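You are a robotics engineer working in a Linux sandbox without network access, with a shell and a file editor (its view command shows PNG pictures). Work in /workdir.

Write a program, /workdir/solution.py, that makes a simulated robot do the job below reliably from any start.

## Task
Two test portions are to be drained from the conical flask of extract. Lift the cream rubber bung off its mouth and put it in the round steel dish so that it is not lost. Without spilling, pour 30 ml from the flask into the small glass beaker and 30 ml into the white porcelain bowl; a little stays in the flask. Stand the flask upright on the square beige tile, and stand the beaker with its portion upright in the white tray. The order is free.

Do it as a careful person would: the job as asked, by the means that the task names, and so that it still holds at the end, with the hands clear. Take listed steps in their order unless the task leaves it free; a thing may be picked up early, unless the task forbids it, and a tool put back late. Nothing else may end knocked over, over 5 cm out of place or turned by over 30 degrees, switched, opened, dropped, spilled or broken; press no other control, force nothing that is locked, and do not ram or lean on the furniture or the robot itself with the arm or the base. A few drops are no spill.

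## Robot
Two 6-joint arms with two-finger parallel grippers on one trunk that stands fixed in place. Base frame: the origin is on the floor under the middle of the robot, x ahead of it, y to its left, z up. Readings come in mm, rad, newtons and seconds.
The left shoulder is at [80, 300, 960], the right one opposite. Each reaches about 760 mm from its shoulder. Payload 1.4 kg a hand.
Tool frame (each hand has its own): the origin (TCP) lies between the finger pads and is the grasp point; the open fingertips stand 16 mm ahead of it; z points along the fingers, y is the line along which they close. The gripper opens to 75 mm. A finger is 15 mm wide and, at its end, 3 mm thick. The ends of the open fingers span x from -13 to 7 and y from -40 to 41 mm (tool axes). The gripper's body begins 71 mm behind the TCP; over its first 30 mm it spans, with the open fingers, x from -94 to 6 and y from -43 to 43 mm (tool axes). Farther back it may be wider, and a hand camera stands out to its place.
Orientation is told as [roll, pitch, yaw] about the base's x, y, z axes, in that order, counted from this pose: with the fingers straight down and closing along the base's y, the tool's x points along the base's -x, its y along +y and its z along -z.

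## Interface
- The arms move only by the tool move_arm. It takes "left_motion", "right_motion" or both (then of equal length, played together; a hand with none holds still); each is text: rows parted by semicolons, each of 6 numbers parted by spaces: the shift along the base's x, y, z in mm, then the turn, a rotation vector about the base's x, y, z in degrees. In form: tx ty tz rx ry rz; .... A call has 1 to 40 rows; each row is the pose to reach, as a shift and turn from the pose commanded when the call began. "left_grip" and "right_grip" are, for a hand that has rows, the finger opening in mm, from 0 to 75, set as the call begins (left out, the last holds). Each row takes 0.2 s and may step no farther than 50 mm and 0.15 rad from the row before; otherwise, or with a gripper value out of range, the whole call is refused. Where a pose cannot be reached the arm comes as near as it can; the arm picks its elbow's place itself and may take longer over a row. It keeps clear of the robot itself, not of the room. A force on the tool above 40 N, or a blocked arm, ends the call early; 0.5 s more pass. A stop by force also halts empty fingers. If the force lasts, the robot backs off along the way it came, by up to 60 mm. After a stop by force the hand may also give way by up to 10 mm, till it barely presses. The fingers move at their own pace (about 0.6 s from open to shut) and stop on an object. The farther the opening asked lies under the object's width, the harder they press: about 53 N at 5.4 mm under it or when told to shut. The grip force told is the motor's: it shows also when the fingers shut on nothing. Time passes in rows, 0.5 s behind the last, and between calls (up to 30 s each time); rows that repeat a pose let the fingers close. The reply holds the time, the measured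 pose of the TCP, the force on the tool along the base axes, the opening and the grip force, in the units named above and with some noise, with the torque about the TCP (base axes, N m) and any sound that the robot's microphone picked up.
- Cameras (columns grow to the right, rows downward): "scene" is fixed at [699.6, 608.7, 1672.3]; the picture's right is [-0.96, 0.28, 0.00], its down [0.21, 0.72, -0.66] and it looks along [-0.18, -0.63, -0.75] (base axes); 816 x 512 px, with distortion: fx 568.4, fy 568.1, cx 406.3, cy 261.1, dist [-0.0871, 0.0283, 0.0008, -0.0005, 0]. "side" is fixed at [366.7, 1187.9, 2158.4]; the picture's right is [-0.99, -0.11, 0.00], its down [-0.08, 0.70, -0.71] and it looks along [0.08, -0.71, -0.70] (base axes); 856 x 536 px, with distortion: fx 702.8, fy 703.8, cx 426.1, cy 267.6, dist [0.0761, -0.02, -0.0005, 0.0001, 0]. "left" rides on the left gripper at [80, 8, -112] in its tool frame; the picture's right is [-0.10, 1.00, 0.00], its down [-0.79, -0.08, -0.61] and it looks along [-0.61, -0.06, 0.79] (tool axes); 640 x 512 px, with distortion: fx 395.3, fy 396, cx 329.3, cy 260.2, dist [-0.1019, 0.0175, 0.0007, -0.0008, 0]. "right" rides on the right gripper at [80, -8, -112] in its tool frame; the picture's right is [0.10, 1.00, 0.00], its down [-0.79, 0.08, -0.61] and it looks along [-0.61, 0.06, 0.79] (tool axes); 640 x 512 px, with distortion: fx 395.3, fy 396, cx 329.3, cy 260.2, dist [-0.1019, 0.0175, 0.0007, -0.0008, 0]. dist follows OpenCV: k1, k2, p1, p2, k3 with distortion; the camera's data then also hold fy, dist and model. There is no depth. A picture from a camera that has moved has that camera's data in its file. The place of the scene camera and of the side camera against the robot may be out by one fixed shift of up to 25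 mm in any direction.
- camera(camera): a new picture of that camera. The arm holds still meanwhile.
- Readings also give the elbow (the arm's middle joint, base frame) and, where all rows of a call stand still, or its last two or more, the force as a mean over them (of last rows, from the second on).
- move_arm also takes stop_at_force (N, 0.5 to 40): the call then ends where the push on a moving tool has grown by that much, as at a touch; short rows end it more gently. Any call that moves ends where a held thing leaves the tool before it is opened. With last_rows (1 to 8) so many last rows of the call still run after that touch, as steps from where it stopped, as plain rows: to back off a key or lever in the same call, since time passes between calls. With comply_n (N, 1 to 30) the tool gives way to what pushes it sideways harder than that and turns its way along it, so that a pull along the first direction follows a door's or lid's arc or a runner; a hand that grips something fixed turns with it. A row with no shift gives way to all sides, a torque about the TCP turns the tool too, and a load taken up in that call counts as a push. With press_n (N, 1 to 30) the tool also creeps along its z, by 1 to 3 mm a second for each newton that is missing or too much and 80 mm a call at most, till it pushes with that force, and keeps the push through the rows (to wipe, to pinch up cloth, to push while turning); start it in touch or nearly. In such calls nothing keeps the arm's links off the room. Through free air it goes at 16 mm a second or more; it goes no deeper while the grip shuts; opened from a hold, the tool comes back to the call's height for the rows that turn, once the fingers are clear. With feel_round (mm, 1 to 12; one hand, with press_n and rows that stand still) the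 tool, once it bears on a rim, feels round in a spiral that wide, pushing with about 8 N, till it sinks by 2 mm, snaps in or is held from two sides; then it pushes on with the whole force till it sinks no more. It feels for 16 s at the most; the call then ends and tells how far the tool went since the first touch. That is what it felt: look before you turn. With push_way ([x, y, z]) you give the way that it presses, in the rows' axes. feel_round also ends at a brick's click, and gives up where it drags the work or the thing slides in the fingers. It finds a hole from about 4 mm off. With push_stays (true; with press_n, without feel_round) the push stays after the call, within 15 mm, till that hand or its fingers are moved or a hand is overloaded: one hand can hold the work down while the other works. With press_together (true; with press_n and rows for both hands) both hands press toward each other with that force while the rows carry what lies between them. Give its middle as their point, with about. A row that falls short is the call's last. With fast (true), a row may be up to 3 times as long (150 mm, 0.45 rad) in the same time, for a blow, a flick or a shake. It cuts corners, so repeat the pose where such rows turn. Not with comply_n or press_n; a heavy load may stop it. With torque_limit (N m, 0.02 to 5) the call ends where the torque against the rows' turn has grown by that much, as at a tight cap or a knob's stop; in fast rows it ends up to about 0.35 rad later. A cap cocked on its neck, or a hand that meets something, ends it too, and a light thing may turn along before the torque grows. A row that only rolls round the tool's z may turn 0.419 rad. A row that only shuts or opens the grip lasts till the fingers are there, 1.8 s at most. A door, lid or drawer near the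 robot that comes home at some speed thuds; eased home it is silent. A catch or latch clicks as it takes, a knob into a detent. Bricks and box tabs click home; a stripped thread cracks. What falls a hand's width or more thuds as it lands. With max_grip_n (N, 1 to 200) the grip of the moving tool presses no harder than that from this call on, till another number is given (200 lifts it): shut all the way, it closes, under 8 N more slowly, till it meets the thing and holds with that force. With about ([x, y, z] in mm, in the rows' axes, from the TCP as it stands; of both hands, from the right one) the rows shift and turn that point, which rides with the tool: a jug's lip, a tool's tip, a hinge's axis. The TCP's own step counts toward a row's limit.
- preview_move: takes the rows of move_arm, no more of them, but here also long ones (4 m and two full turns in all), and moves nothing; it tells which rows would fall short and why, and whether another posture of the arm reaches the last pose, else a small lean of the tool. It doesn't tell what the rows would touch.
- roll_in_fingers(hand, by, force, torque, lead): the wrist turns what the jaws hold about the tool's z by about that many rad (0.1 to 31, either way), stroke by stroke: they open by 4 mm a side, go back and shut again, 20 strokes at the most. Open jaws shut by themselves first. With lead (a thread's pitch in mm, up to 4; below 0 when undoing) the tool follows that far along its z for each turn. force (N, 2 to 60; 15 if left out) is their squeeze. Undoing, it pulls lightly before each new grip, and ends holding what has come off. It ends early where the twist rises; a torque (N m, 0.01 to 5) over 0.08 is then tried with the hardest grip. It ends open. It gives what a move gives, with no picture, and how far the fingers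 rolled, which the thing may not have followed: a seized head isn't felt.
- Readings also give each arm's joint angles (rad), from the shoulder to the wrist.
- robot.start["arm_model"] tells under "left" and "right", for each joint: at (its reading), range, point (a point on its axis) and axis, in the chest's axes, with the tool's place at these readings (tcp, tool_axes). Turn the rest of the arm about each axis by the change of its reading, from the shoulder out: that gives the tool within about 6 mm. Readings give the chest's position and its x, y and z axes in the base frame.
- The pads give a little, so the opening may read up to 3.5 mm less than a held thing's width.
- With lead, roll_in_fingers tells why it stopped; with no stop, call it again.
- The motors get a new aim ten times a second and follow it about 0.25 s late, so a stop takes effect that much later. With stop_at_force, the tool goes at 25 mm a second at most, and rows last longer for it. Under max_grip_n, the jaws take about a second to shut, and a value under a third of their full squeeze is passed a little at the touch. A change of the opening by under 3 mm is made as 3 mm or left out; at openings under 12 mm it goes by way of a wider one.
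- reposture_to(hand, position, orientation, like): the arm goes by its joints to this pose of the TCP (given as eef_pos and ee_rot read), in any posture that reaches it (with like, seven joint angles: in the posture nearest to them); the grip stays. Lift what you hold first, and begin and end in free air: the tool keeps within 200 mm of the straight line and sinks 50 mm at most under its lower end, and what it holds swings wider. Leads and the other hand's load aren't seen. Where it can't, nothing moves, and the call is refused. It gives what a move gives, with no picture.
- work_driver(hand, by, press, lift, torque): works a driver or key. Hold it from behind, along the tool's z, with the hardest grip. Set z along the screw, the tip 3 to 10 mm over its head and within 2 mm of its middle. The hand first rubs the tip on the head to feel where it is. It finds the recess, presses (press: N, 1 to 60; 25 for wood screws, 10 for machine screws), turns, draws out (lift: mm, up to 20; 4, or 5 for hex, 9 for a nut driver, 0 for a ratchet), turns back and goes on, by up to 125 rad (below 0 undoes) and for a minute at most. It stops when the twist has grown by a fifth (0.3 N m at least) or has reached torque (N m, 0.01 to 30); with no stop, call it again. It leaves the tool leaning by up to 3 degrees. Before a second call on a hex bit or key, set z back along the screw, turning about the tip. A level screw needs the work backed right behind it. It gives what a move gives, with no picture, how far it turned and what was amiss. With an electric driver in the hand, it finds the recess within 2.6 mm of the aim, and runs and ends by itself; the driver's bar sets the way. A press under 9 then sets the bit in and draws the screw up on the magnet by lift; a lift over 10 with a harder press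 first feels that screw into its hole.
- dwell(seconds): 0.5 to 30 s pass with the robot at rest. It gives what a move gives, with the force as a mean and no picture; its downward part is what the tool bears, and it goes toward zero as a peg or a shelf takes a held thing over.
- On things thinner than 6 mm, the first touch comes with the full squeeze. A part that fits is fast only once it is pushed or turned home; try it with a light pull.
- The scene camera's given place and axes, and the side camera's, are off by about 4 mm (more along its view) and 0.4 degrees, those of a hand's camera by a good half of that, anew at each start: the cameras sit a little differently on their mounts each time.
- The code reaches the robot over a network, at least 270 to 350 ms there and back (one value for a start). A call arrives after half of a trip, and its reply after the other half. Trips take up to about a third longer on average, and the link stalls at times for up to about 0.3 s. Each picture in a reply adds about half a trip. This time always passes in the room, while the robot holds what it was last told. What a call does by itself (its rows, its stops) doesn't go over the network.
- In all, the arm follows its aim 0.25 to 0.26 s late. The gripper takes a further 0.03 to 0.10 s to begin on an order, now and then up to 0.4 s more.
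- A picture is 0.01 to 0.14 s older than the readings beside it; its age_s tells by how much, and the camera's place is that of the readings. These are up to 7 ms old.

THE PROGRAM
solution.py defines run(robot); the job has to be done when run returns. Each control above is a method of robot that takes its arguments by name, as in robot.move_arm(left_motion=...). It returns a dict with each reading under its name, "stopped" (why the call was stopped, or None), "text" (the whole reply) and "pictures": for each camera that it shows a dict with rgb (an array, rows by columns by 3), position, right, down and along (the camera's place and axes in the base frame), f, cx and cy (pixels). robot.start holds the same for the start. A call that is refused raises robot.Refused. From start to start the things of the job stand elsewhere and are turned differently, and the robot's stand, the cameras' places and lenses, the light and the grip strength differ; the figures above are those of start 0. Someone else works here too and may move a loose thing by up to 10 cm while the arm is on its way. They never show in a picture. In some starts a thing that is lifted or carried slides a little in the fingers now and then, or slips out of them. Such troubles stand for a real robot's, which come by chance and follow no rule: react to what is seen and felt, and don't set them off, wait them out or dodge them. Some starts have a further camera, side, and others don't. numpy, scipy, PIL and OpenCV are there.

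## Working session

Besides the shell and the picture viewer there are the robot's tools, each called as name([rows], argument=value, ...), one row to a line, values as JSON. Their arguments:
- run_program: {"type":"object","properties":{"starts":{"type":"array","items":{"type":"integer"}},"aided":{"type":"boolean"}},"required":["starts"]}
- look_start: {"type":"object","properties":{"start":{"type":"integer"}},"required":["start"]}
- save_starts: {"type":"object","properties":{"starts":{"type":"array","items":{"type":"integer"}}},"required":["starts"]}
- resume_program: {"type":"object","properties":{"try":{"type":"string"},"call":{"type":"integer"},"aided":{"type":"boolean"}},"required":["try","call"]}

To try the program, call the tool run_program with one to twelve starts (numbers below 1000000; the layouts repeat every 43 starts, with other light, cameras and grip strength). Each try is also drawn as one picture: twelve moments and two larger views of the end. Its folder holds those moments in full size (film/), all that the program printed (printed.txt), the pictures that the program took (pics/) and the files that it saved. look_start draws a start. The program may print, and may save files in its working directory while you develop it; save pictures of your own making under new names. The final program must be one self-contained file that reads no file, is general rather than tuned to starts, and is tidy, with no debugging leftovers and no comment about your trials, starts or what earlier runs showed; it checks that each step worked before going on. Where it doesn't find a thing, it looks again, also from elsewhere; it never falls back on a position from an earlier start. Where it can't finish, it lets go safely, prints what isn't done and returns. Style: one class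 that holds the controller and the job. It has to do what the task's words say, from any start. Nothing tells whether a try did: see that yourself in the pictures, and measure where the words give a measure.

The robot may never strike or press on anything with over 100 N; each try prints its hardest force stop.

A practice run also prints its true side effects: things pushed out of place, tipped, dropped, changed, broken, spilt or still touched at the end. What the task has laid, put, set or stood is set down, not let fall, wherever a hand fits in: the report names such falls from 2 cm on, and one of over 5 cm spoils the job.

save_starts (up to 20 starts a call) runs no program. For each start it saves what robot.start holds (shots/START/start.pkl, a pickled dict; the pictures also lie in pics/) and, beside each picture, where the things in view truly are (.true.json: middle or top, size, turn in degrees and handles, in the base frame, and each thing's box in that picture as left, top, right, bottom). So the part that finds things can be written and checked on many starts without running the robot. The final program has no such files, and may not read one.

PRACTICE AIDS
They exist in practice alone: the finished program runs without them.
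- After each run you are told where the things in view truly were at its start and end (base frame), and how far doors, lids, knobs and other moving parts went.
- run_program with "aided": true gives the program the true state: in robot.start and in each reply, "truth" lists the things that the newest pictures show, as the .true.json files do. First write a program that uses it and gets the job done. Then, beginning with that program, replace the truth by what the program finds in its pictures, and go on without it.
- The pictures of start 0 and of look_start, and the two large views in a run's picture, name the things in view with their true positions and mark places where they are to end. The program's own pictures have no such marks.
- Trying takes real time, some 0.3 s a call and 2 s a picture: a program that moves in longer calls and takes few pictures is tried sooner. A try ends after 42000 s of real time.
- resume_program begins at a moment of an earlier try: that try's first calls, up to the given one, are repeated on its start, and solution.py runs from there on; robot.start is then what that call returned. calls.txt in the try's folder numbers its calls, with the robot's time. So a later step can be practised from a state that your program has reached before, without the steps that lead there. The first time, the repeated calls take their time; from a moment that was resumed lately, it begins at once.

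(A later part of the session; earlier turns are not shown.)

```bash
cd /workdir; cat src/p2_see.py
```

```text
class Job:
    """The controller and the job."""

    def __init__(self, robot):
        self.robot = robot
        self.reply = robot.start
        self.arms = {hand: make_arm(robot.start, hand) for hand in HANDS}
        self.fixed = [camera for camera in robot.start["pictures"] if camera not in HANDS]
        self.random = np.random.default_rng(0)
        self.capped = True
        self.cast = {}
        self.anchor = {}
        self.support = dict.fromkeys(BULK)
        self.unsure = set(STANDING)
        self.portions = dict.fromkeys(("beaker", "bowl"), 0.0)
        self.due = list(self.portions)
        self.brink = FIRST_TILT

        spreads = {"bench": [3], "stand": [12] * 3}
        spreads.update({camera: [3, 3, 6] + [0.006] * 3 for camera in self.fixed})
        for hand in HANDS:
            spreads[hand + " joints"] = np.array([1.2, 2, 2, 2.5, 2.5, 3]) * DEG
            spreads[hand] = [3] * 3 + [0.004] * 3
        spreads.update({name: [1] * 6 for name in BULK})
        ends = np.cumsum([len(spread) for spread in spreads.values()])
        self.slot = {key: np.arange(end - len(spreads[key]), end) for key, end in zip(spreads, ends)}
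        self.state = np.zeros(ends[-1])
        self.covariance = np.diag(np.concatenate(list(spreads.values())) ** 2.0)
        for hand in HANDS:
            tool, points, axes = chain(self.arms[hand], self.readings(hand))
            slope = np.zeros((3, len(self.state)))
            slope[:, self.slot[hand + " joints"]] = np.cross(axes, tool[:3, 3] - points).T
            self.pin(slope, 3.5)

    # ------------------------------------------------------------ the estimate

    def readings(self, hand):
        return np.array(self.reply[hand + "_joint angles"], float)[JOINTS]

    def opening(self, hand):
        return self.reply[hand + "_grip_width"]

    def angles(self, hand, state=None):
        """The arm's joint angles, corrected for the errors of their readings."""
        return self.readings(hand) + (self.state if state is None else state)[self.slot[hand + " joints"]]

    def offset(self, key, state=None):
        """The estimated error of a camera, a hand or a thing, as a small pose."""
        error = (self.state if state is None else state)[self.slot[key]]
        return pose(error[:3], error[3:])

    def tool(self, hand, state=None):
        """The pose that the tool truly has."""
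        return chain(self.arms[hand], self.angles(hand, state))[0] @ self.offset(hand, state)

    def holder(self, name):
        return next((hand for hand in HANDS if self.arms[hand].held == name), None)

    def in_hand(self, name, state=None):
        """The pose of a held thing in the tool's frame."""
        return self.offset(name, state) @ self.anchor[name]

    def bench(self, state=None):
        return BENCH + (self.state if state is None else state)[self.slot["bench"][0]]

    def where(self, name, state=None):
        """The pose of a thing, whose origin is the middle of its foot."""
        state = self.state if state is None else state
        if self.holder(name):
            return self.tool(self.holder(name), state) @ self.in_hand(name, state)
        height = self.bench(state) + FLOORS[self.support[name]]
        return pose(UP * height) @ self.anchor[name] @ self.offset(name, state)

    def eye(self, view, state=None):
        state = self.state if state is None else state
        if view.camera in HANDS:
            return self.tool(view.camera, state) @ view.nudge @ self.arms[view.camera].mount
        return shifted(view.frame, state[self.slot["stand"]]) @ self.offset(view.camera, state)

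    def relative(self, view, name, state=None):
        """The pose of a thing in a camera's frame."""
        return np.linalg.inv(self.eye(view, state)) @ self.where(name, state)

    def sensitivity(self, view, name):
        """How a thing's pose in a camera's frame moves with the state (a 6 x n matrix)."""
        holder = self.holder(name)
        keys = {name, view.camera, view.camera + " joints" if view.camera in HANDS else "stand"}
        keys |= {holder, holder + " joints"} if holder else {"bench"}
        undo = np.linalg.inv(self.relative(view, name))
        slope = np.zeros((6, len(self.state)))
        for index in np.concatenate([self.slot[key] for key in keys]):
            state = self.state.copy()
            state[index] += 1e-3
            slope[:, index] = gap(self.relative(view, name, state) @ undo, np.eye(4)) / 1e-3
        return slope

    def loosen(self, key, spread):
        self.covariance[self.slot[key], self.slot[key]] += np.square(spread)

    def pin(self, slope, spread):
        """Take in that some combinations of the state are right to within spread."""
        shared = slope @ self.covariance
        self.covariance -= shared.T @ np.linalg.solve(shared @ slope.T + spread ** 2 * np.eye(len(slope)), shared)

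    def restart(self, name, anchor, spread):
        """Begin a thing's estimate anew."""
        slot = self.slot[name]
        self.anchor[name] = anchor
        self.state[slot] = self.covariance[slot] = self.covariance[:, slot] = 0
        self.loosen(name, spread)

    def put(self, name, spot, yaw, spread):
        """Begin the estimate of a thing that stands upright at spot."""
        turn = 0.05 if name in HALF_SIDES else 1e-3
        self.restart(name, pose([*spot[:2], 0], UP * yaw), [spread, spread, 0.3, 1e-3, 1e-3, turn])

    # ------------------------------------------------------------ seeing

    def arm_balls(self, hand, angles=None):
        tool, points, _ = chain(self.arms[hand], self.angles(hand) if angles is None else angles)
        return np.vstack([moved_balls(tool @ self.offset(hand), hand_balls(self.opening(hand))), link_balls(points)])

    def take_view(self, camera):
        """A new picture, with a mask of what the robot does not hide."""
        picture = self.robot.camera(camera=camera)["pictures"][camera]
        rgb = np.ascontiguousarray(picture["rgb"][..., :3])
        grey = cv2.cvtColor(rgb, cv2.COLOR_RGB2GRAY).astype(np.float32)
        view = SimpleNamespace(
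            camera=camera, rgb=rgb, grey=cv2.GaussianBlur(grey, (0, 0), 0.7), shade=np.log(grey + 15),
            frame=camera_pose(picture), focal=(picture["f"], picture.get("fy", picture["f"])),
            centre=(picture["cx"], picture["cy"]), distortion=picture.get("dist", [0] * 4))
        if camera in HANDS:
            arm = self.arms[camera]
            view.nudge = np.linalg.inv(chain(arm, self.readings(camera))[0]) @ view.frame @ np.linalg.inv(arm.told_mount)

        red, green, blue = cv2.split(np.log(cv2.GaussianBlur(rgb.astype(np.float32), (0, 0), 1) + 15))
        yellowness = (red + green) / 2 - blue
        lit = (grey >= np.percentile(grey, 70)) & (rgb.max(2) < 250)
        self.cast.setdefault(camera, np.median(yellowness[lit]) if lit.any() else 0.0)
        view.yellowness = yellowness - self.cast[camera]
        view.brightness = green - np.percentile(green, 97)
        view.tints = tints(view.brightness, view.yellowness)

        hidden = np.zeros(grey.shape, np.uint8)
        undo = np.linalg.inv(self.eye(view))
        for hand in HANDS:
            if hand == camera:
                to_camera = np.linalg.inv(self.arms[hand].mount)
                shapes = [finger_points(self.opening(hand), side) for side in (1, -1)]
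                shapes.append(np.array([[x, y, z] for x, z in ((4, -61), (0, -100)) for y in (-55, 55)]))
                for shape in shapes:
                    hull = cv2.convexHull(project(view, apply(to_camera, shape)).astype(np.int32))
                    cv2.fillConvexPoly(hidden, hull, 1)
                    cv2.polylines(hidden, [hull], True, 1, 16)
                continue
            for *centre, radius in moved_balls(undo, self.arm_balls(hand)):
                if centre[2] > 60:
                    pixel = project(view, np.array(centre))
                    size = (radius + 15) * view.focal[0] / centre[2]
                    cv2.circle(hidden, (int(pixel[0]), int(pixel[1])), int(size), 1, -1)
        view.clear = np.pad(1 - hidden[4:-4, 4:-4], 4).astype(np.float32)
        return view

    def looks(self, name, frame):
        """The contour that a thing now has, for a pose in a camera's frame."""
        if name == "flask":
            filled = not (self.holder(name) or self.support[name] or any(self.portions.values()))
        else:
            filled = self.portions.get(name, 0) > 8
        on_white = self.support[name] == "tray" and not self.holder(name)
        return contour(name, np.linalg.inv(frame)[:3, 3], self.capped, filled, on_white)

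    def outline(self, view, name, frame):
        return trace(view, self.looks(name, frame), frame)

    def check_mount(self, view):
        """Correct a hand camera's place on its tool by the fingers that it sees."""
        arm, rows = self.arms[view.camera], finger_contour(self.opening(view.camera))
        whole = SimpleNamespace(**{**vars(view), "clear": np.ones_like(view.clear)})
        prior = np.diag(np.array([1.3, 1.3, 2.7, 0.003, 0.003, 0.003]) ** -2.0)
        error = np.zeros(6)
        for reach in (16, 12, 9, 7, 5, 4, 3, 3):
            frame = pose(error[:3], error[3:]) @ np.linalg.inv(arm.mount)
            weight, pull = contour_pull(whole, *trace(view, rows, frame), reach, 0)
            error += np.linalg.solve(weight + prior, pull - prior @ error)
        if error @ prior @ error < 30:
            arm.mount = arm.mount @ np.linalg.inv(pose(error[:3], error[3:]))

    def backing(self, view, name, state=None):
        """The supported and the visible share of a thing's contour at its estimated place."""
        points, normals, kinds = self.outline(view, name, self.relative(view, name, state))
        return np.ravel(evidence(view, points[None], normals, kinds, 1.5))

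    def align(self, view, slopes):
        """The likely change of state that lays the contours best over a picture, by random search."""
        values, vectors = np.linalg.eigh(self.covariance)
        root = vectors * np.sqrt(np.maximum(values, 0))
        best, width = np.zeros(len(self.state)), 1.0
        for _ in range(6):
            draws = self.random.normal(size=(700, len(best))) * np.linspace(0, 1.4, 700)[:, None] ** 0.3
            changes = width * draws @ root.T
            score, blur = 0, 0
            for name, slope in slopes.items():
                points, normals, kinds = self.outline(view, name, self.relative(view, name, self.state + best))
                placings = drift(points, changes @ slope.T)
                scatter = np.linalg.norm(placings[:, 0, :2].std(0))
                score = score + evidence(view, placings, normals, kinds, max(1.5, 0.35 * scatter))[0]
                blur = max(blur, scatter)
            best = best + changes[np.argmax(score)]
            if blur < 2.5:
                break
            width *= 0.45
        return best

    def fuse(self, view, names):
        """Refine the estimate by the contours of the named things in one picture."""
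        slopes = {name: self.sensitivity(view, name) for name in sorted(names) if self.backing(view, name)[1] > 0.1}
        if not slopes:
            return set()
        change = self.align(view, slopes)
        for name in list(slopes):
            supported, visible = self.backing(view, name, self.state + change)
            if visible < 0.2 or supported < 0.3 * visible:
                del slopes[name]
        prior = np.linalg.inv(self.covariance)
        fault = np.diag([0.4 ** 2] * 3 + [0.003 ** 2] * 3)
        for reach in (5, 4, 3, 2.5, 2.5):
            weight, pull = prior.copy(), np.zeros(len(change))
            for name, slope in slopes.items():
                frame = self.relative(view, name, self.state + change)
                local, tug = contour_pull(view, *self.outline(view, name, frame), reach, frame[:3, 3])
                temper = np.linalg.inv(np.eye(6) + local @ fault)
                centred = np.vstack([slope[:3] + np.cross(slope[3:].T, frame[:3, 3]).T, slope[3:]])
                weight += centred.T @ temper @ local @ centred
                pull += centred.T @ temper @ (tug + local @ centred @ change)
            change = np.linalg.solve(weight, pull)
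        if slopes:
            self.state = self.state + change
            covariance = np.linalg.inv(weight)
            self.covariance = (covariance + covariance.T) / 2
        return set(slopes)

    def scan(self, views, name, spots, yaw, slack):
        """Score each of many spots as the place of a standing thing, over several pictures."""
        height = self.bench() + FLOORS[self.support[name]]
        middle = spots.mean(0)
        supported, visible = np.zeros((2, len(spots)))
        for view in views:
            undo = np.linalg.inv(self.eye(view))
            points, normals, kinds = self.outline(view, name, undo @ pose([*middle, height], UP * yaw))
            for first in range(0, len(spots), 8000):
                part = slice(first, first + 8000)
                placings = (points + ((spots[part] - middle) @ undo[:3, :2].T)[:, None]).astype(np.float32)
                shares = evidence(view, placings, normals, kinds, slack)
                supported[part] += shares[0]
                visible[part] += shares[1]
        return supported / (visible + 0.15)

    def search(self, views, name, area):
        """The best place for a thing within an area: (score, spot, yaw)."""
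        boxy = name in HALF_SIDES
        step = 8.0 if boxy else 3.0
        yaws = np.arange(0, 180 if name == "tray" else 90, 6) * DEG if boxy else [0.0]
        spots = np.stack(np.meshgrid(*(np.arange(*span, step) for span in area)), -1).reshape(-1, 2)
        for other in set(self.anchor) - self.unsure - {name}:
            distances = footprint_distance(other, self.where(other), spots)
            if other == self.support[name]:
                spots = spots[distances < -12]
            elif not self.holder(other) and self.support[other] != name and not self.support[name]:
                spots = spots[distances > BULK[name][0][0] - 12]
        if not len(spots):
            return 0.0, None, None
        scores = np.array([self.scan(views, name, spots, yaw, step * 0.8) for yaw in yaws])
        nearby = np.stack(np.meshgrid(*[np.linspace(-step, step, 9)] * 2), -1).reshape(-1, 2)
        found = []
        for _ in range(4):
            turn, index = np.unravel_index(scores.argmax(), scores.shape)
            for yaw in yaws[turn] + np.arange(-4.5, 5, 1.5) * DEG if boxy else yaws:
                fine = self.scan(views, name, spots[index] + nearby, yaw, 2.0 if boxy else 1.5)
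                found.append((fine.max(), spots[index] + nearby[fine.argmax()], yaw))
            scores[:, np.linalg.norm(spots - spots[index], axis=1) < 25] = -1
        return max(found, key=lambda entry: entry[0])

    def find(self, views, name, area, least):
        """Take the best place in an area for a thing, if its score is above least."""
        score, spot, yaw = self.search(views, name, area)
        if score > least:
            self.put(name, spot, yaw, 50)
            self.unsure.discard(name)
            for view in sorted(views, key=lambda view: -self.backing(view, name)[0])[:1]:
                middle, slope = self.relative(view, name)[:3, 3], self.sensitivity(view, name)
                ray = middle / np.linalg.norm(middle)
                self.pin(np.cross(ray, slope[:3].T + np.cross(slope[3:].T, middle)).T, 2.5)
        return score > least

    def discover(self, views):
        """Find the things that are still missing, laying each picture on those that are known."""
        aligned = []
        for view in views:
            if self.fuse(view, set(STANDING) - self.unsure) or view.camera in self.fixed:
                aligned.append(view)
            least = 0.68 if len(aligned) < 2 else 0.45 if view is views[-1] else 0.62
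            found = [name for name in STANDING
                     if name in self.unsure and aligned and self.find(aligned, name, WORK_AREA, least)]
            for earlier in aligned:
                self.fuse(earlier, found)

    def presence(self, views, name):
        """How far the pictures bear out a thing's estimated place, and how much of it they show."""
        supported, visible = sum(self.backing(view, name) for view in views)
        return supported / (visible + 0.15), visible

    def slides(self, view, name):
        """Poses that a held thing may have slid or turned to in the fingers, by its hand's picture."""
        to_camera = np.linalg.inv(view.nudge @ self.arms[view.camera].mount)
        moves = np.array([[ahead, 0, -down] for ahead in np.arange(-10, 11, 2.5) for down in np.arange(-6, 38, 1.5)])
        least, found = max(self.presence([view], name)[0] + 0.1, 0.3), []
        for turns in np.split(np.arange(-45, 46, 3), [5, 12, 19, 26]):
            options = []
            for turn in turns * DEG:
                grip = pose(turn=[0, turn, 0]) @ self.in_hand(name)
                frame = to_camera @ grip
                points, normals, kinds = self.outline(view, name, frame)
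                supported, visible = evidence(view, points + (moves @ frame[:3, :3].T)[:, None], normals, kinds, 1.5)
                scores = supported / (visible + 0.15) - 0.2 * abs(turn) - 0.005 * np.abs(moves[:, 0])
                options.append((scores.max(), grip @ pose(moves[scores.argmax()])))
            score, grip = max(options, key=lambda option: option[0])
            if score > least:
                found.append(grip)
        return found

    def follow_held(self, views, name):
        """Fit a held thing to the pictures, where it was or where it may have slid to, whichever they bear out best."""
        self.loosen(name, [1, 0.1, 1, 0, 0.015, 0.004])
        views = sorted(views, key=lambda view: view.camera != self.holder(name))
        grips = self.slides(views[0], name) if views[0].camera == self.holder(name) else []
        before, start, outcomes = self.in_hand(name), (self.state, self.covariance, self.anchor[name]), []
        for grip in [None] + grips:
            self.state, self.covariance, self.anchor[name] = (part.copy() for part in start)
            if grip is not None:
                self.restart(name, grip, [3, 0.5, 2, 0.01, 0.05, 0.015])
            for view in views:
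                self.fuse(view, [name])
            doubt = min(slippage(before, self.in_hand(name)) * 0.06, 0.08)
            outcomes.append((self.presence(views, name)[0] - doubt, self.state, self.covariance, self.anchor[name]))
        _, self.state, self.covariance, self.anchor[name] = max(outcomes, key=lambda outcome: outcome[0])

    def look(self, *hands):
        """Look with the fixed cameras and the given hands, and follow whatever has moved; gives the views."""
        views = [self.take_view(camera) for camera in self.fixed + list(hands)]
        known = [name for name in self.anchor if name not in self.unsure]
        standing = [name for name in known if not self.holder(name)]
        for name in standing:
            self.loosen(name, [0.5, 0.5, 0, 0, 0, 0.002 * (name in HALF_SIDES)])
        for camera in self.fixed:
            self.loosen(camera, [0.3] * 3 + [3e-4] * 3)
        for view in views:
            self.fuse(view, standing)
        for name in set(known) - set(standing) - {"bung"}:
            self.follow_held(views, name)
        for name in standing:
            present, visible = self.presence(views, name)
            if visible > 0.4 and present < 0.55:
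                area = [(centre - 125, centre + 125) for centre in self.where(name)[:2, 3]]
                if self.find(views, name, area, max(present + 0.15, 0.45)):
                    for view in views:
                        self.fuse(view, [name])
        return views
```

```bash
cd /workdir; cat src/p3_move.py src/p6_work.py
```

```text
    # ------------------------------------------------------------ moving

    def solve(self, hand, goal, seed=None, slack=0.0):
        """True joint angles that put the tool at goal with room left for the joints' lag, or None."""
        arm = self.arms[hand]
        angles, reached = solve_arm(arm, goal @ np.linalg.inv(self.offset(hand)),
                                    self.angles(hand) if seed is None else seed)
        read = angles - self.state[self.slot[hand + " joints"]]
        told = read + self.sag(hand, angles, arm.weight)
        low, high = arm.limits.T
        inside = all(((value > low + slack) & (value < high - slack)).all() for value in (angles, read, told))
        return angles if reached and inside else None

    def solve_all(self, hand, goals, seed=None, slack=0.0):
        """The joint path through a row of poses, or None."""
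        path = []
        for goal in goals:
            seed = self.solve(hand, goal, seed, slack)
            if seed is None:
                return None
            path.append(seed)
        return path

    def sag(self, hand, angles, weight):
        """How far the joints give under the weight (N) of what the hand holds."""
        arm = self.arms[hand]
        if not weight or not arm.held:
            return np.zeros(6)
        tool, points, axes = chain(arm, angles)
        centre = apply(tool @ self.in_hand(arm.held), UP * 0.33 * BULK[arm.held][-1][1])
        return (np.cross(centre - points, UP * weight) * axes).sum(1) / STIFFNESS

    def swept(self, hand, path, carried=None):
        """Balls that cover the arm and its load, (name, grip), along a joint path."""
        name = self.arms[hand].held
        name, grip = carried or (name, name and self.in_hand(name))
        balls = []
        for angles in path:
            tool, points, _ = chain(self.arms[hand], angles)
            tool = tool @ self.offset(hand)
            balls += [moved_balls(tool, hand_balls(held_width(name, grip) if name else 75)), link_balls(points)]
            if name:
                balls.append(moved_balls(tool @ grip, thing_balls(name)))
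        return np.vstack(balls)

    def room(self, hand, path, ignore=(), carried=None):
        """The least distance from the arm and its load to anything else, along a joint path."""
        name = carried[0] if carried else self.arms[hand].held
        balls = self.swept(hand, path, carried)
        distances = [np.inf if "bench" in ignore else (balls[:, 2] - balls[:, 3]).min() - self.bench()]
        for other in self.anchor:
            if other != name and other not in ignore and not self.holder(other):
                topped = other == "flask" and self.capped
                distances.append(ball_distance(other, self.where(other), balls, topped * BUNG_HEIGHT))
        if "arm" not in ignore:
            other = HANDS[hand == "left"]
            distances.append(apart(balls, self.swept(other, [self.angles(other)])) - ARM_GAP)
        return min(distances)

    def send(self, hand, aims, **options):
        """Have an arm's motors follow a row of joint angles, as the readings count them."""
        arm = self.arms[hand]
        for first in range(0, len(aims), 40):
            origin, part = chain(arm, arm.aim)[0], aims[first:first + 40]
            rows = [gap(chain(arm, aim)[0], origin) / [1, 1, 1, DEG, DEG, DEG] for aim in part]
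            before = self.readings(hand)
            self.reply = self.robot.move_arm(
                **{hand + "_motion": ";".join(" ".join(f"{value:.3f}" for value in row) for row in rows)}, **options)
            self.loosen(hand + " joints", 0.3 * DEG * np.sqrt(np.linalg.norm(self.readings(hand) - before)))
            self.loosen(hand, np.array([1, 1, 1, 0, 0, 0]) * np.sqrt(np.linalg.norm(self.readings(hand) - before)))
            arm.aim = part[-1]
            short = self.reply["stopped"] or any("out of reach" in key for key in self.reply)
            if short:
                arm.aim = self.readings(hand) + self.sag(hand, self.angles(hand), arm.weight)
            if arm.held and (self.opening(hand) < 15 or "left the tool" in str(self.reply["stopped"])):
                name = arm.held
                self.release(hand, None)
                self.unsure.add(name)
                raise InterruptedError(f"the {name} slipped out of the fingers")
            if short:
                return False
        return True

    def release(self, hand, support):
        """Take in that a hand's thing now stands on a support, right under where it was held."""
        arm = self.arms[hand]
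        self.support[arm.held] = support
        self.put(arm.held, self.where(arm.held)[:3, 3], 0, 3)
        arm.held, arm.weight = None, 0.0

    def follow(self, hand, path, weight=None, rest=2, **options):
        """Go through true joint angles, row by row, aiming ahead for the load and the friction.

        With weight, the load that the arm is to bear changes to that on the way.
        """
        arm, last = self.arms[hand], self.angles(hand)
        error = last - self.readings(hand)
        excess = arm.aim - self.readings(hand) - self.sag(hand, last, arm.weight)
        play = np.clip(excess, -FRICTION, FRICTION)
        bias = excess - play
        weights = np.linspace(arm.weight, arm.weight if weight is None else weight, len(path) + 1)[1:]
        aims = []
        for angles, load in zip(path, weights):
            play = np.clip(play + 3 * (angles - last), -FRICTION, FRICTION)
            bias = bias * np.exp(-np.abs(angles - last).max() / 0.5)
            aim = angles - error + self.sag(hand, angles, load) + play + bias
            aims.append(np.clip(aim, *(arm.limits + [-0.025, 0.025]).T))
            last = angles
        arm.weight = weights[-1]
        return self.send(hand, aims + aims[-1:] * rest, **options)

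    def run_path(self, hand, path, speed=None, **options):
        """Follow a joint path at a pace that suits what the hand holds."""
        speed = speed or (14 if self.arms[hand].held else 26)
        return self.follow(hand, paced(self.arms[hand], [self.angles(hand)] + list(path), speed), **options)

    def straight(self, hand, goal, speed=8, **options):
        """Go the short way to a pose nearby."""
        path = self.solve_all(hand, swing(self.arms[hand].points[0], self.tool(hand), goal))
        return path is not None and self.run_path(hand, path, speed, **options)

    def settle(self, hand, goal, within=1.5):
        """Correct the tool's pose until it is within so many mm of goal; gives what is left."""
        for attempt in range(4):
            error = gap(goal, self.tool(hand))
            left = max(np.linalg.norm(error[:3]), 150 * np.linalg.norm(error[3:]))
            angles = self.solve(hand, goal)
            if left < within or attempt == 3 or angles is None:
                return left
            self.follow(hand, np.linspace(self.angles(hand), angles, 3)[1:])

    def route(self, hand, goal, margin=15, ignore=()):
        """A joint path to goal that keeps clear of everything, or None."""
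        base, start = self.arms[hand].points[0], self.tool(hand)
        end = self.solve(hand, goal)
        if end is None:
            return None
        margin = min(margin, self.room(hand, [self.angles(hand)], ignore) - 2, max(self.room(hand, [end], ignore) - 2, 3))

        def drawn_back(frame, height, pull):
            out = (frame[:3, 3] - base) * [1, 1, 0]
            pull = np.clip(np.linalg.norm(out) - 330, 0, pull)
            return shifted(frame, UP * max(self.bench() + height - frame[2, 3], 0) - pull * out / np.linalg.norm(out))

        for height in (0, 140, 190, 240, 290, 340):
            for pull in (0, 60, 130, 220):
                stops = [start, drawn_back(start, height, pull), drawn_back(goal, height, pull), goal]
                path = self.solve_all(hand, [frame for a, b in zip(stops, stops[1:]) for frame in swing(base, a, b)])
                if path is not None and self.room(hand, path, ignore) >= margin:
                    return path
        return None

    def travel(self, hand, goal, **options):
        """Go to a pose by a clear way."""
        path = self.route(hand, goal, **options)
        return path is not None and self.run_path(hand, path)

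    def grip(self, hand, opening, force=200):
        """Move the fingers while the arm keeps still; gives the opening that they stop at."""
        self.send(hand, [self.arms[hand].aim] * (6 if opening == 0 else 3), **{hand + "_grip": opening}, max_grip_n=force)
        return self.opening(hand)

    def heading(self, hand, point):
        """The direction from an arm's first joint to a point."""
        return np.arctan2(*(np.asarray(point)[1::-1] - self.arms[hand].points[0][1::-1]))

    def rest_pose(self, hand):
        """Drawn back from the bench, with the hand's camera on the things."""
        side = 1 if hand == "left" else -1
        return pose([330, 285 * side, self.bench() + 235], pointing(-20 * DEG * side, 52 * DEG))

    def withdraw(self, hand):
        goal = self.rest_pose(hand)
        return np.linalg.norm(gap(goal, self.tool(hand))[:3]) < 20 or self.travel(hand, goal)

    def vantage(self, hand, point, distance, elevation, turn=0.0):
        """The pose from which a hand's camera has a point in the clear part of its picture."""
        heading = self.heading(hand, point) + turn
        axes = pointing(heading, elevation + 19 * DEG)
        return pose(point - distance * pointing(heading, elevation)[:, 2] - axes @ self.arms[hand].mount[:3, 3], axes)

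    def survey(self):
        """Draw the arms back and find all the things, looking from further places if need be."""
        for hand in HANDS:
            self.withdraw(hand)
        views = [self.take_view(camera) for camera in self.fixed + list(HANDS)]
        for view in views[-2:]:
            self.check_mount(view)
        self.discover(views)
        for turn, dip in ((15, 62), (-25, 62), (0, 42), (-35, 45)):
            if not self.unsure:
                break
            for hand, side in zip(HANDS, (1, -1)):
                frame = self.rest_pose(hand)
                self.travel(hand, pose(frame[:3, 3], pointing((turn - 20) * DEG * side, dip * DEG)))
            self.discover([self.take_view(camera) for camera in self.fixed + list(HANDS)])
        if self.unsure:
            raise RuntimeError("could not find the " + " and the ".join(sorted(self.unsure)))

    # ------------------------------------------------------------ making room

    def pours_with(self, grip):
        """Whether the right hand, holding the flask so, can do the pours that are due and reach the tile."""
        return (all(any(next(self.lookouts(plan, grip), None) for _, plan in zip(range(6), self.pour_plans(vessel, grip, 8, 14)))
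                    for vessel in self.due)
                and self.plan_stand("right", "flask", grip, self.spots_on("tile", "flask")) is not None)

    def hand_for_bung(self, ignore=()):
        """A hand that can take the bung and reach into the dish with it, or None."""
        for hand in ("right", "left"):
            if self.plan_grasp(hand, "bung", lambda grip: self.plan_stow(hand, grip) is not None, ignore):
                return hand
        return None

    def flask_at_hand(self, suits=None, ignore=()):
        """Whether the bung can be taken, if it is still on, and then the flask by the right hand."""
        return ((not self.capped or self.hand_for_bung(ignore) is not None)
                and self.plan_grasp("right", "flask", suits, ignore) is not None)

    def fits_tray(self, grip):
        return self.plan_stand("left", "beaker", grip, self.spots_on("tray", "beaker")) is not None

    def workable(self):
        return (self.flask_at_hand(self.pours_with)
                and self.plan_grasp("left", "beaker", self.fits_tray, ["flask"]) is not None)

    def bare(self, views, spot, radius):
        """Whether some picture shows nothing but the dark bench round a spot."""
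        disc = np.vstack([ring(share * radius, 0, 0, 48)[:, :3] for share in np.linspace(0.1, 1, 16)]) + spot
        for view in views:
            pixels = project(view, apply(np.linalg.inv(self.eye(view)), disc))
            if sample(view.clear, pixels).mean() > 0.97 and sample(view.brightness, pixels).max() < -0.7:
                return True
        return False

    def free_spots(self, name, views):
        """Bare places on the bench for a thing, the nearest first."""
        (near, _), (right, left) = WORK_AREA
        spots = np.array([[x, y, self.bench()] for x in range(near + 100, 780, 25)
                          for y in range(right + 200, left - 200, 25)])
        radius = BULK[name][0][0]
        for other in set(STANDING) - {name}:
            spots = spots[footprint_distance(other, self.where(other), spots) > radius + 25]
        distances = np.linalg.norm(spots - self.spot(name), axis=1)
        return [spots[k] for k in np.argsort(distances) if distances[k] > 35 and self.bare(views, spots[k], radius + 10)]

    def holds_if(self, name, spot, test):
        """The outcome of a test, were a thing standing at spot."""
        anchor = self.anchor[name]
        self.anchor[name] = shifted(anchor, spot - self.spot(name))
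        outcome = test()
        self.anchor[name] = anchor
        return outcome

    def shift_thing(self, name, test):
        """Move a thing to the nearest bare place where the test holds, with either hand."""
        hands = ([hand for hand in HANDS if self.plan_grasp(hand, name)]
                 or [hand for hand in HANDS if self.plan_grasp(hand, name, least=3)])
        for spot in self.free_spots(name, self.look(*HANDS)) if hands else ():
            if not all(self.holds_if(name, spot + shift, test) for shift in ([0, 0, 0], [8, 8, 0], [-8, -8, 0])):
                continue
            for hand in sorted(hands, key=lambda hand: np.linalg.norm(self.spot(name) - self.arms[hand].points[0])):
                def suits(grip):
                    return self.plan_stand(hand, name, grip, [spot]) is not None

                if self.plan_grasp(hand, name, suits, least=3):
                    self.carry(hand, name, lambda: self.stand(hand, None, [spot]), suits)
                    self.withdraw(hand)
                    return True
        return False

    def arrange(self):
        """Move the flask into the right hand's reach and the beaker out of its way, as far as needed."""
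        def flask_free():
            return any(self.plan_grasp(hand, "flask") for hand in HANDS)

        for _ in range(4):
            if self.workable():
                return
            self.withdraw("right")
            if self.flask_at_hand(None, ["beaker"]) and self.shift_thing("beaker", self.workable):
                continue
            if not flask_free() and self.shift_thing("beaker", flask_free):
                continue
            if not (self.shift_thing("flask", self.workable) or self.shift_thing("flask", self.flask_at_hand)):
                return

    # ------------------------------------------------------------ the job

    def undone(self):
        """What is still to do, in words."""
        return ([f"the {name} is not in its place on the {support}" for name, support in GOALS.items()
                 if self.support[name] != support or self.holder(name) or name in self.unsure]
                + [f"the {vessel} holds {amount:.0f} ml" for vessel, amount in self.portions.items()
                   if abs(amount - PORTION) > 4])

    def unstop(self):
        for _ in range(4):
            if self.capped and not self.hand_for_bung():
                self.arrange()
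            hand = self.hand_for_bung() or "right"
            self.carry(hand, "bung", lambda: self.stow_bung(hand))
            self.withdraw("left")
            if self.support["bung"] == "dish":
                del self.anchor["bung"]
                return

    def share_out(self):
        for _ in range(4):
            if self.capped or self.support["bung"] == "flask":
                return
            if self.due:
                self.arrange()
            self.carry("right", "flask", self.drain, self.pours_with)
            if self.support["flask"] == "tile" and not self.due:
                return

    def serve(self):
        self.withdraw("right")
        for _ in range(4):
            self.carry("left", "beaker", lambda: self.stand("left", "tray"), self.fits_tray)
            if self.support["beaker"] == "tray":
                return

    def work(self):
        """Do the job, step by step; a step that can't be done is told and left."""
        for step in (self.survey, self.unstop, self.share_out, self.serve):
            try:
                step()
            except (RuntimeError, self.robot.Refused) as trouble:
                print(f"given up: {trouble}")
                if self.unsure - {"bung"} or any(arm.held for arm in self.arms.values()):
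                    break
        for hand in HANDS:
            self.withdraw(hand)
        print("; ".join(self.undone()) or "done")
```

```bash
cd /workdir; cat src/p4_job.py
```

```text
    # ------------------------------------------------------------ picking and placing

    def spot(self, name):
        """The middle of a thing's foot."""
        if name == "bung" and self.capped:
            return self.spot("flask") + UP * FLASK_HEIGHT
        return self.where(name)[:3, 3]

    def seed(self, hand, point):
        """Joint angles from which to solve for a pose near a point."""
        return np.array([self.heading(hand, point), 0.9, 1.6, -0.3, np.pi / 2, 0.0])

    def clear_path(self, hand, goals, margin, ignore=(), carried=None):
        """Whether an arm reaches a row of poses and keeps a margin to all else, the other arm aside."""
        path = self.solve_all(hand, goals, self.seed(hand, goals[0][:3, 3]), SLACK)
        return path is not None and self.room(hand, path, ("arm", *ignore), carried) >= margin

    def inspect(self, hand, name):
        """Look at a thing from close by, if the hand can get there."""
        top = self.spot(name) + UP * BULK[name][-1][1]
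        point = top - UP * 0.6 * (top[2] - self.bench())
        for distance, elevation in ((280, 38), (330, 30), (330, 48), (400, 30), (480, 25)):
            if self.travel(hand, self.vantage(hand, point, distance, elevation * DEG), margin=30):
                break
        return self.look(hand)

    def locate(self, hand, name):
        """Look for a thing that has left the hand, on whatever it may have come to stand; whether it is found."""
        places = {None: WORK_AREA}
        for support in ("dish", "flask", "tile") if name == "bung" else ("tile", "tray"):
            reach = 9 if support == "flask" else 1.7 * BULK[support][0][0]
            places[support] = [(centre - reach, centre + reach) for centre in self.spot(support)[:2]]
        self.unsure.add(name)
        views = self.inspect(hand, name)
        for least in (0.5, 0.36):
            expected, scores = self.support[name], {}
            for support, area in places.items():
                self.support[name] = support
                scores[support] = self.search(views, name, area)[0] + 0.1 * (support == expected)
            self.support[name] = max(scores, key=scores.get)
            if self.find(views, name, places[self.support[name]], least):
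                for view in views:
                    self.fuse(view, [name])
                return True
            self.support[name] = expected
            self.withdraw(hand)
            views = self.look(*HANDS)
        return False

    @staticmethod
    def grip_of(hold):
        """The pose that a thing has in the tool's frame when it is taken with this hold."""
        height, short, dip = hold
        return np.linalg.inv(backed(pose(UP * height, pointing(0, dip * DEG)), short))

    @staticmethod
    def standoff(goal):
        return shifted(backed(goal, 62), UP * 12)

    @staticmethod
    def lifted(goal):
        return shifted(backed(goal, 8), UP * 40)

    def grasp_pose(self, name, heading, hold):
        return pose(self.spot(name), UP * heading) @ np.linalg.inv(self.grip_of(hold))

    def plan_grasp(self, hand, name, suits=None, ignore=(), least=7):
        """A way (heading, hold) for a hand to take a thing, or None; suits tells which grips will do."""
        on_flask = name == "bung" and (self.capped or self.support[name] == "flask")
        ignore = [name, *ignore] + ["flask"] * on_flask
        verdicts = {}
        for margin in sorted({14, 7, least}, reverse=True):
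            for turn in (0, -15, 15, -30, 30, -45, 45, -60, 60) if margin >= 7 else (0, -5, 5, -10, 10, -20, 20, -30, 30):
                for hold in GRASPS[name].holds:
                    heading = self.heading(hand, self.spot(name)) + turn * DEG
                    goal = self.grasp_pose(name, heading, hold)
                    stops = [backed(goal, min(7 - margin, 0)), backed(goal, 30), self.standoff(goal), self.lifted(goal)]
                    if verdicts.get(hold, True) and self.clear_path(hand, stops, margin, ignore):
                        verdicts[hold] = suits is None or suits(self.grip_of(hold))
                        if verdicts[hold]:
                            return heading, hold
        return None

    def reach_for(self, hand, name, suits):
        """Bring the open fingers round a thing, following it if it is moved meanwhile."""
        for _ in range(4):
            self.inspect(hand, name)
            way = self.plan_grasp(hand, name, suits, least=2)
            if way is None:
                return False
            planned = self.spot(name)
            if not self.travel(hand, self.standoff(self.grasp_pose(name, *way))):
                continue
            for distance in (20, 0, None):
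                self.look(hand)
                if np.linalg.norm(self.spot(name) - planned) > 12:
                    break
                goal = self.grasp_pose(name, *way)
                if distance is None:
                    if self.settle(hand, goal) < 5:
                        return True
                elif not self.straight(hand, backed(goal, distance)):
                    break
            self.straight(hand, self.standoff(self.tool(hand)))
        return False

    def pick(self, hand, name, suits=None):
        """Take a thing and lift it a little; suits tells which grips will do for what follows."""
        arm, grasp = self.arms[hand], GRASPS[name]
        if self.opening(hand) < 70:
            self.grip(hand, 75)
        if not self.reach_for(hand, name, suits):
            return False
        width = self.grip(hand, 0, grasp.force)
        tool, spot = self.tool(hand), self.spot(name)
        grip = np.linalg.inv(tool) @ pose(spot, UP * np.arctan2(tool[1, 2], tool[0, 2]))
        grip[1, 3] -= apply(grip, UP * np.linalg.inv(grip)[2, 3])[1]
        if abs(width - held_width(name, grip)) > 9:
            self.let_go(hand)
            raise InterruptedError(f"the fingers missed the {name}")
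        arm.held, arm.grip, arm.origin = name, grip, (self.support[name], tool @ grip)
        self.capped = self.capped and name != "bung"
        self.restart(name, grip, [1.5, 0.4, 1.5, 1e-3, 0.02, 0.01])
        self.follow(hand, [self.angles(hand)] * 4, weight=0.8 * grasp.weight, rest=0)
        self.straight(hand, self.lifted(tool), speed=6, weight=grasp.weight)
        self.look(hand)
        self.check_hold(hand)
        return True

    def check_hold(self, hand):
        """Break off the step if the held thing no longer sits in the fingers as it was taken."""
        arm = self.arms[hand]
        if slippage(arm.grip, self.in_hand(arm.held)) > 1:
            raise InterruptedError(f"the {arm.held} slid in the fingers")

    def let_go(self, hand):
        """Open the fingers and draw them away from what they held."""
        self.grip(hand, 75)
        self.straight(hand, self.standoff(self.tool(hand)))

    def plan_stand(self, hand, name, grip, spots, ignore=()):
        """A pose on one of the spots in which a thing with this grip can be stood, or None."""
        for margin in (14, 7):
            for spot in spots:
                for turn in (0, -15, 15, -30, 30, -45, 45):
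                    frame = pose(spot, UP * (self.heading(hand, spot) + turn * DEG))
                    goal = frame @ np.linalg.inv(grip)
                    empty = [backed(goal, -4), self.standoff(goal)]
                    if (self.clear_path(hand, empty, margin, [name, *ignore], (None, None))
                            and self.clear_path(hand, [self.lifted(goal)], margin, ignore, (name, grip))):
                        return frame
        return None

    def spots_on(self, support, name):
        """Places for a thing well inside the tile or the tray, the middle first."""
        frame = self.where(support)
        slack = np.array(HALF_SIDES[support]) - BULK[name][0][0] - (14 if support == "tile" else 28)
        grid = [np.array([a, b]) * slack for a in (0, -0.5, 0.5, -1, 1) for b in (0, -0.5, 0.5, -1, 1)]
        return [apply(frame, np.r_[offset, FLOORS[support]]) for offset in sorted(grid, key=np.linalg.norm)]

    def lower(self, hand, support, frame):
        """Ease the held thing down into a pose on a support, and let go of it there."""
        name = self.arms[hand].held
        base = (lambda: self.where(support)) if support else (lambda: pose(UP * self.bench()))
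        local = np.linalg.inv(base()) @ frame

        def goal(height):
            return shifted(base() @ local, UP * height) @ np.linalg.inv(self.in_hand(name))

        self.straight(hand, goal(9), speed=6)
        self.look(hand)
        self.settle(hand, goal(5), within=2)
        self.straight(hand, goal(-3), speed=1.5, weight=0.0)
        if self.spot(name)[2] - frame[2, 3] > 12:
            return False
        self.release(hand, support)
        self.let_go(hand)
        return True

    def stand(self, hand, support, spots=None):
        """Stand the held thing upright on the tile or the tray, or else on one of some spots of the bench."""
        name = self.arms[hand].held
        for _ in range(4):
            frame = self.plan_stand(hand, name, self.in_hand(name), self.spots_on(support, name) if spots is None else spots)
            if frame is None:
                return False
            before = self.where(support) if support else np.eye(4)
            if self.travel(hand, self.lifted(frame @ np.linalg.inv(self.in_hand(name)))):
                self.look(*HANDS)
                moved = self.where(support) @ np.linalg.inv(before) @ frame if support else frame
                if np.linalg.norm(gap(moved, frame)[:3]) < 12 and self.lower(hand, support, moved):
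                    return True
        return False

    def set_down(self, hand):
        """Put whatever a hand holds back where it was taken from, or else where it belongs."""
        arm = self.arms[hand]
        if arm.held == "bung":
            return self.stow_bung(hand)
        support, frame = arm.origin
        if np.linalg.norm(self.spot(arm.held) - frame[:3, 3]) < 60 and self.lower(hand, support, frame):
            return True
        return (self.stand(hand, support, [frame[:3, 3]]) or self.stand(hand, GOALS[arm.held])
                or self.stand(hand, None, self.free_spots(arm.held, self.look(*HANDS))))

    def over_dish(self, grip, axes, height):
        """The tool's pose that has the bung's lowest point at a height over the middle of the dish."""
        balls = moved_balls(pose(turn=axes) @ grip, thing_balls("bung"))
        ahead = 4 * rotation(UP * np.arctan2(axes[1, 2], axes[0, 2]))[:, 0]
        return pose(self.spot("dish") + ahead + UP * (height - (balls[:, 2] - balls[:, 3]).min()), axes)

    def plan_stow(self, hand, grip):
        """Tool axes with which a hand can reach into the dish with the bung, or None."""
        for turn in (0, -20, 20, -40, 40):
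            for dip in (46, 54, 62, 72):
                axes = pointing(self.heading(hand, self.spot("dish")) + turn * DEG, dip * DEG)
                goals = [self.over_dish(grip, axes, height) for height in (12, 65)]
                if self.clear_path(hand, goals, 9, ["dish"], (None, None)):
                    return axes
        return None

    def stow_bung(self, hand):
        """Set the held bung down in the dish."""
        grip = self.in_hand("bung")
        for _ in range(4):
            self.inspect(hand, "dish")
            planned, axes = self.spot("dish"), self.plan_stow(hand, grip)
            if axes is None or not self.travel(hand, self.over_dish(grip, axes, 65)):
                continue
            self.look(hand)
            if np.linalg.norm(self.spot("dish") - planned) > 12:
                continue
            self.straight(hand, self.over_dish(grip, axes, 26))
            self.look(hand)
            self.settle(hand, self.over_dish(grip, axes, 16))
            self.straight(hand, self.over_dish(grip, axes, 5), speed=2, weight=0.0)
            above = shifted(self.tool(hand), UP * 65)
            self.release(hand, "dish")
            self.grip(hand, 48)
            self.straight(hand, above)
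            self.grip(hand, 75)
            return True
        return False

    @staticmethod
    def attempt(step):
        """Do a step as far as it goes; a thing that slips ends it."""
        try:
            step()
        except InterruptedError as trouble:
            print(f"{trouble}; taking it anew")

    def carry(self, hand, name, deliver, suits=None):
        """Try to pick a thing up and deliver it. Either way the hand ends empty and the thing is seen to stand."""
        arm = self.arms[hand]
        self.attempt(lambda: self.pick(hand, name, suits) and deliver())
        if arm.held:
            self.attempt(lambda: self.set_down(hand))
        if arm.held:
            raise RuntimeError(f"found no way to set the {name} down")
        if self.opening(hand) < 70:
            self.let_go(hand)
        if name in self.anchor and (name in self.unsure or self.presence(self.inspect(hand, name), name)[0] < 0.25):
            if not self.locate(hand, name):
                raise RuntimeError(f"the {name} is not to be seen standing anywhere")
```

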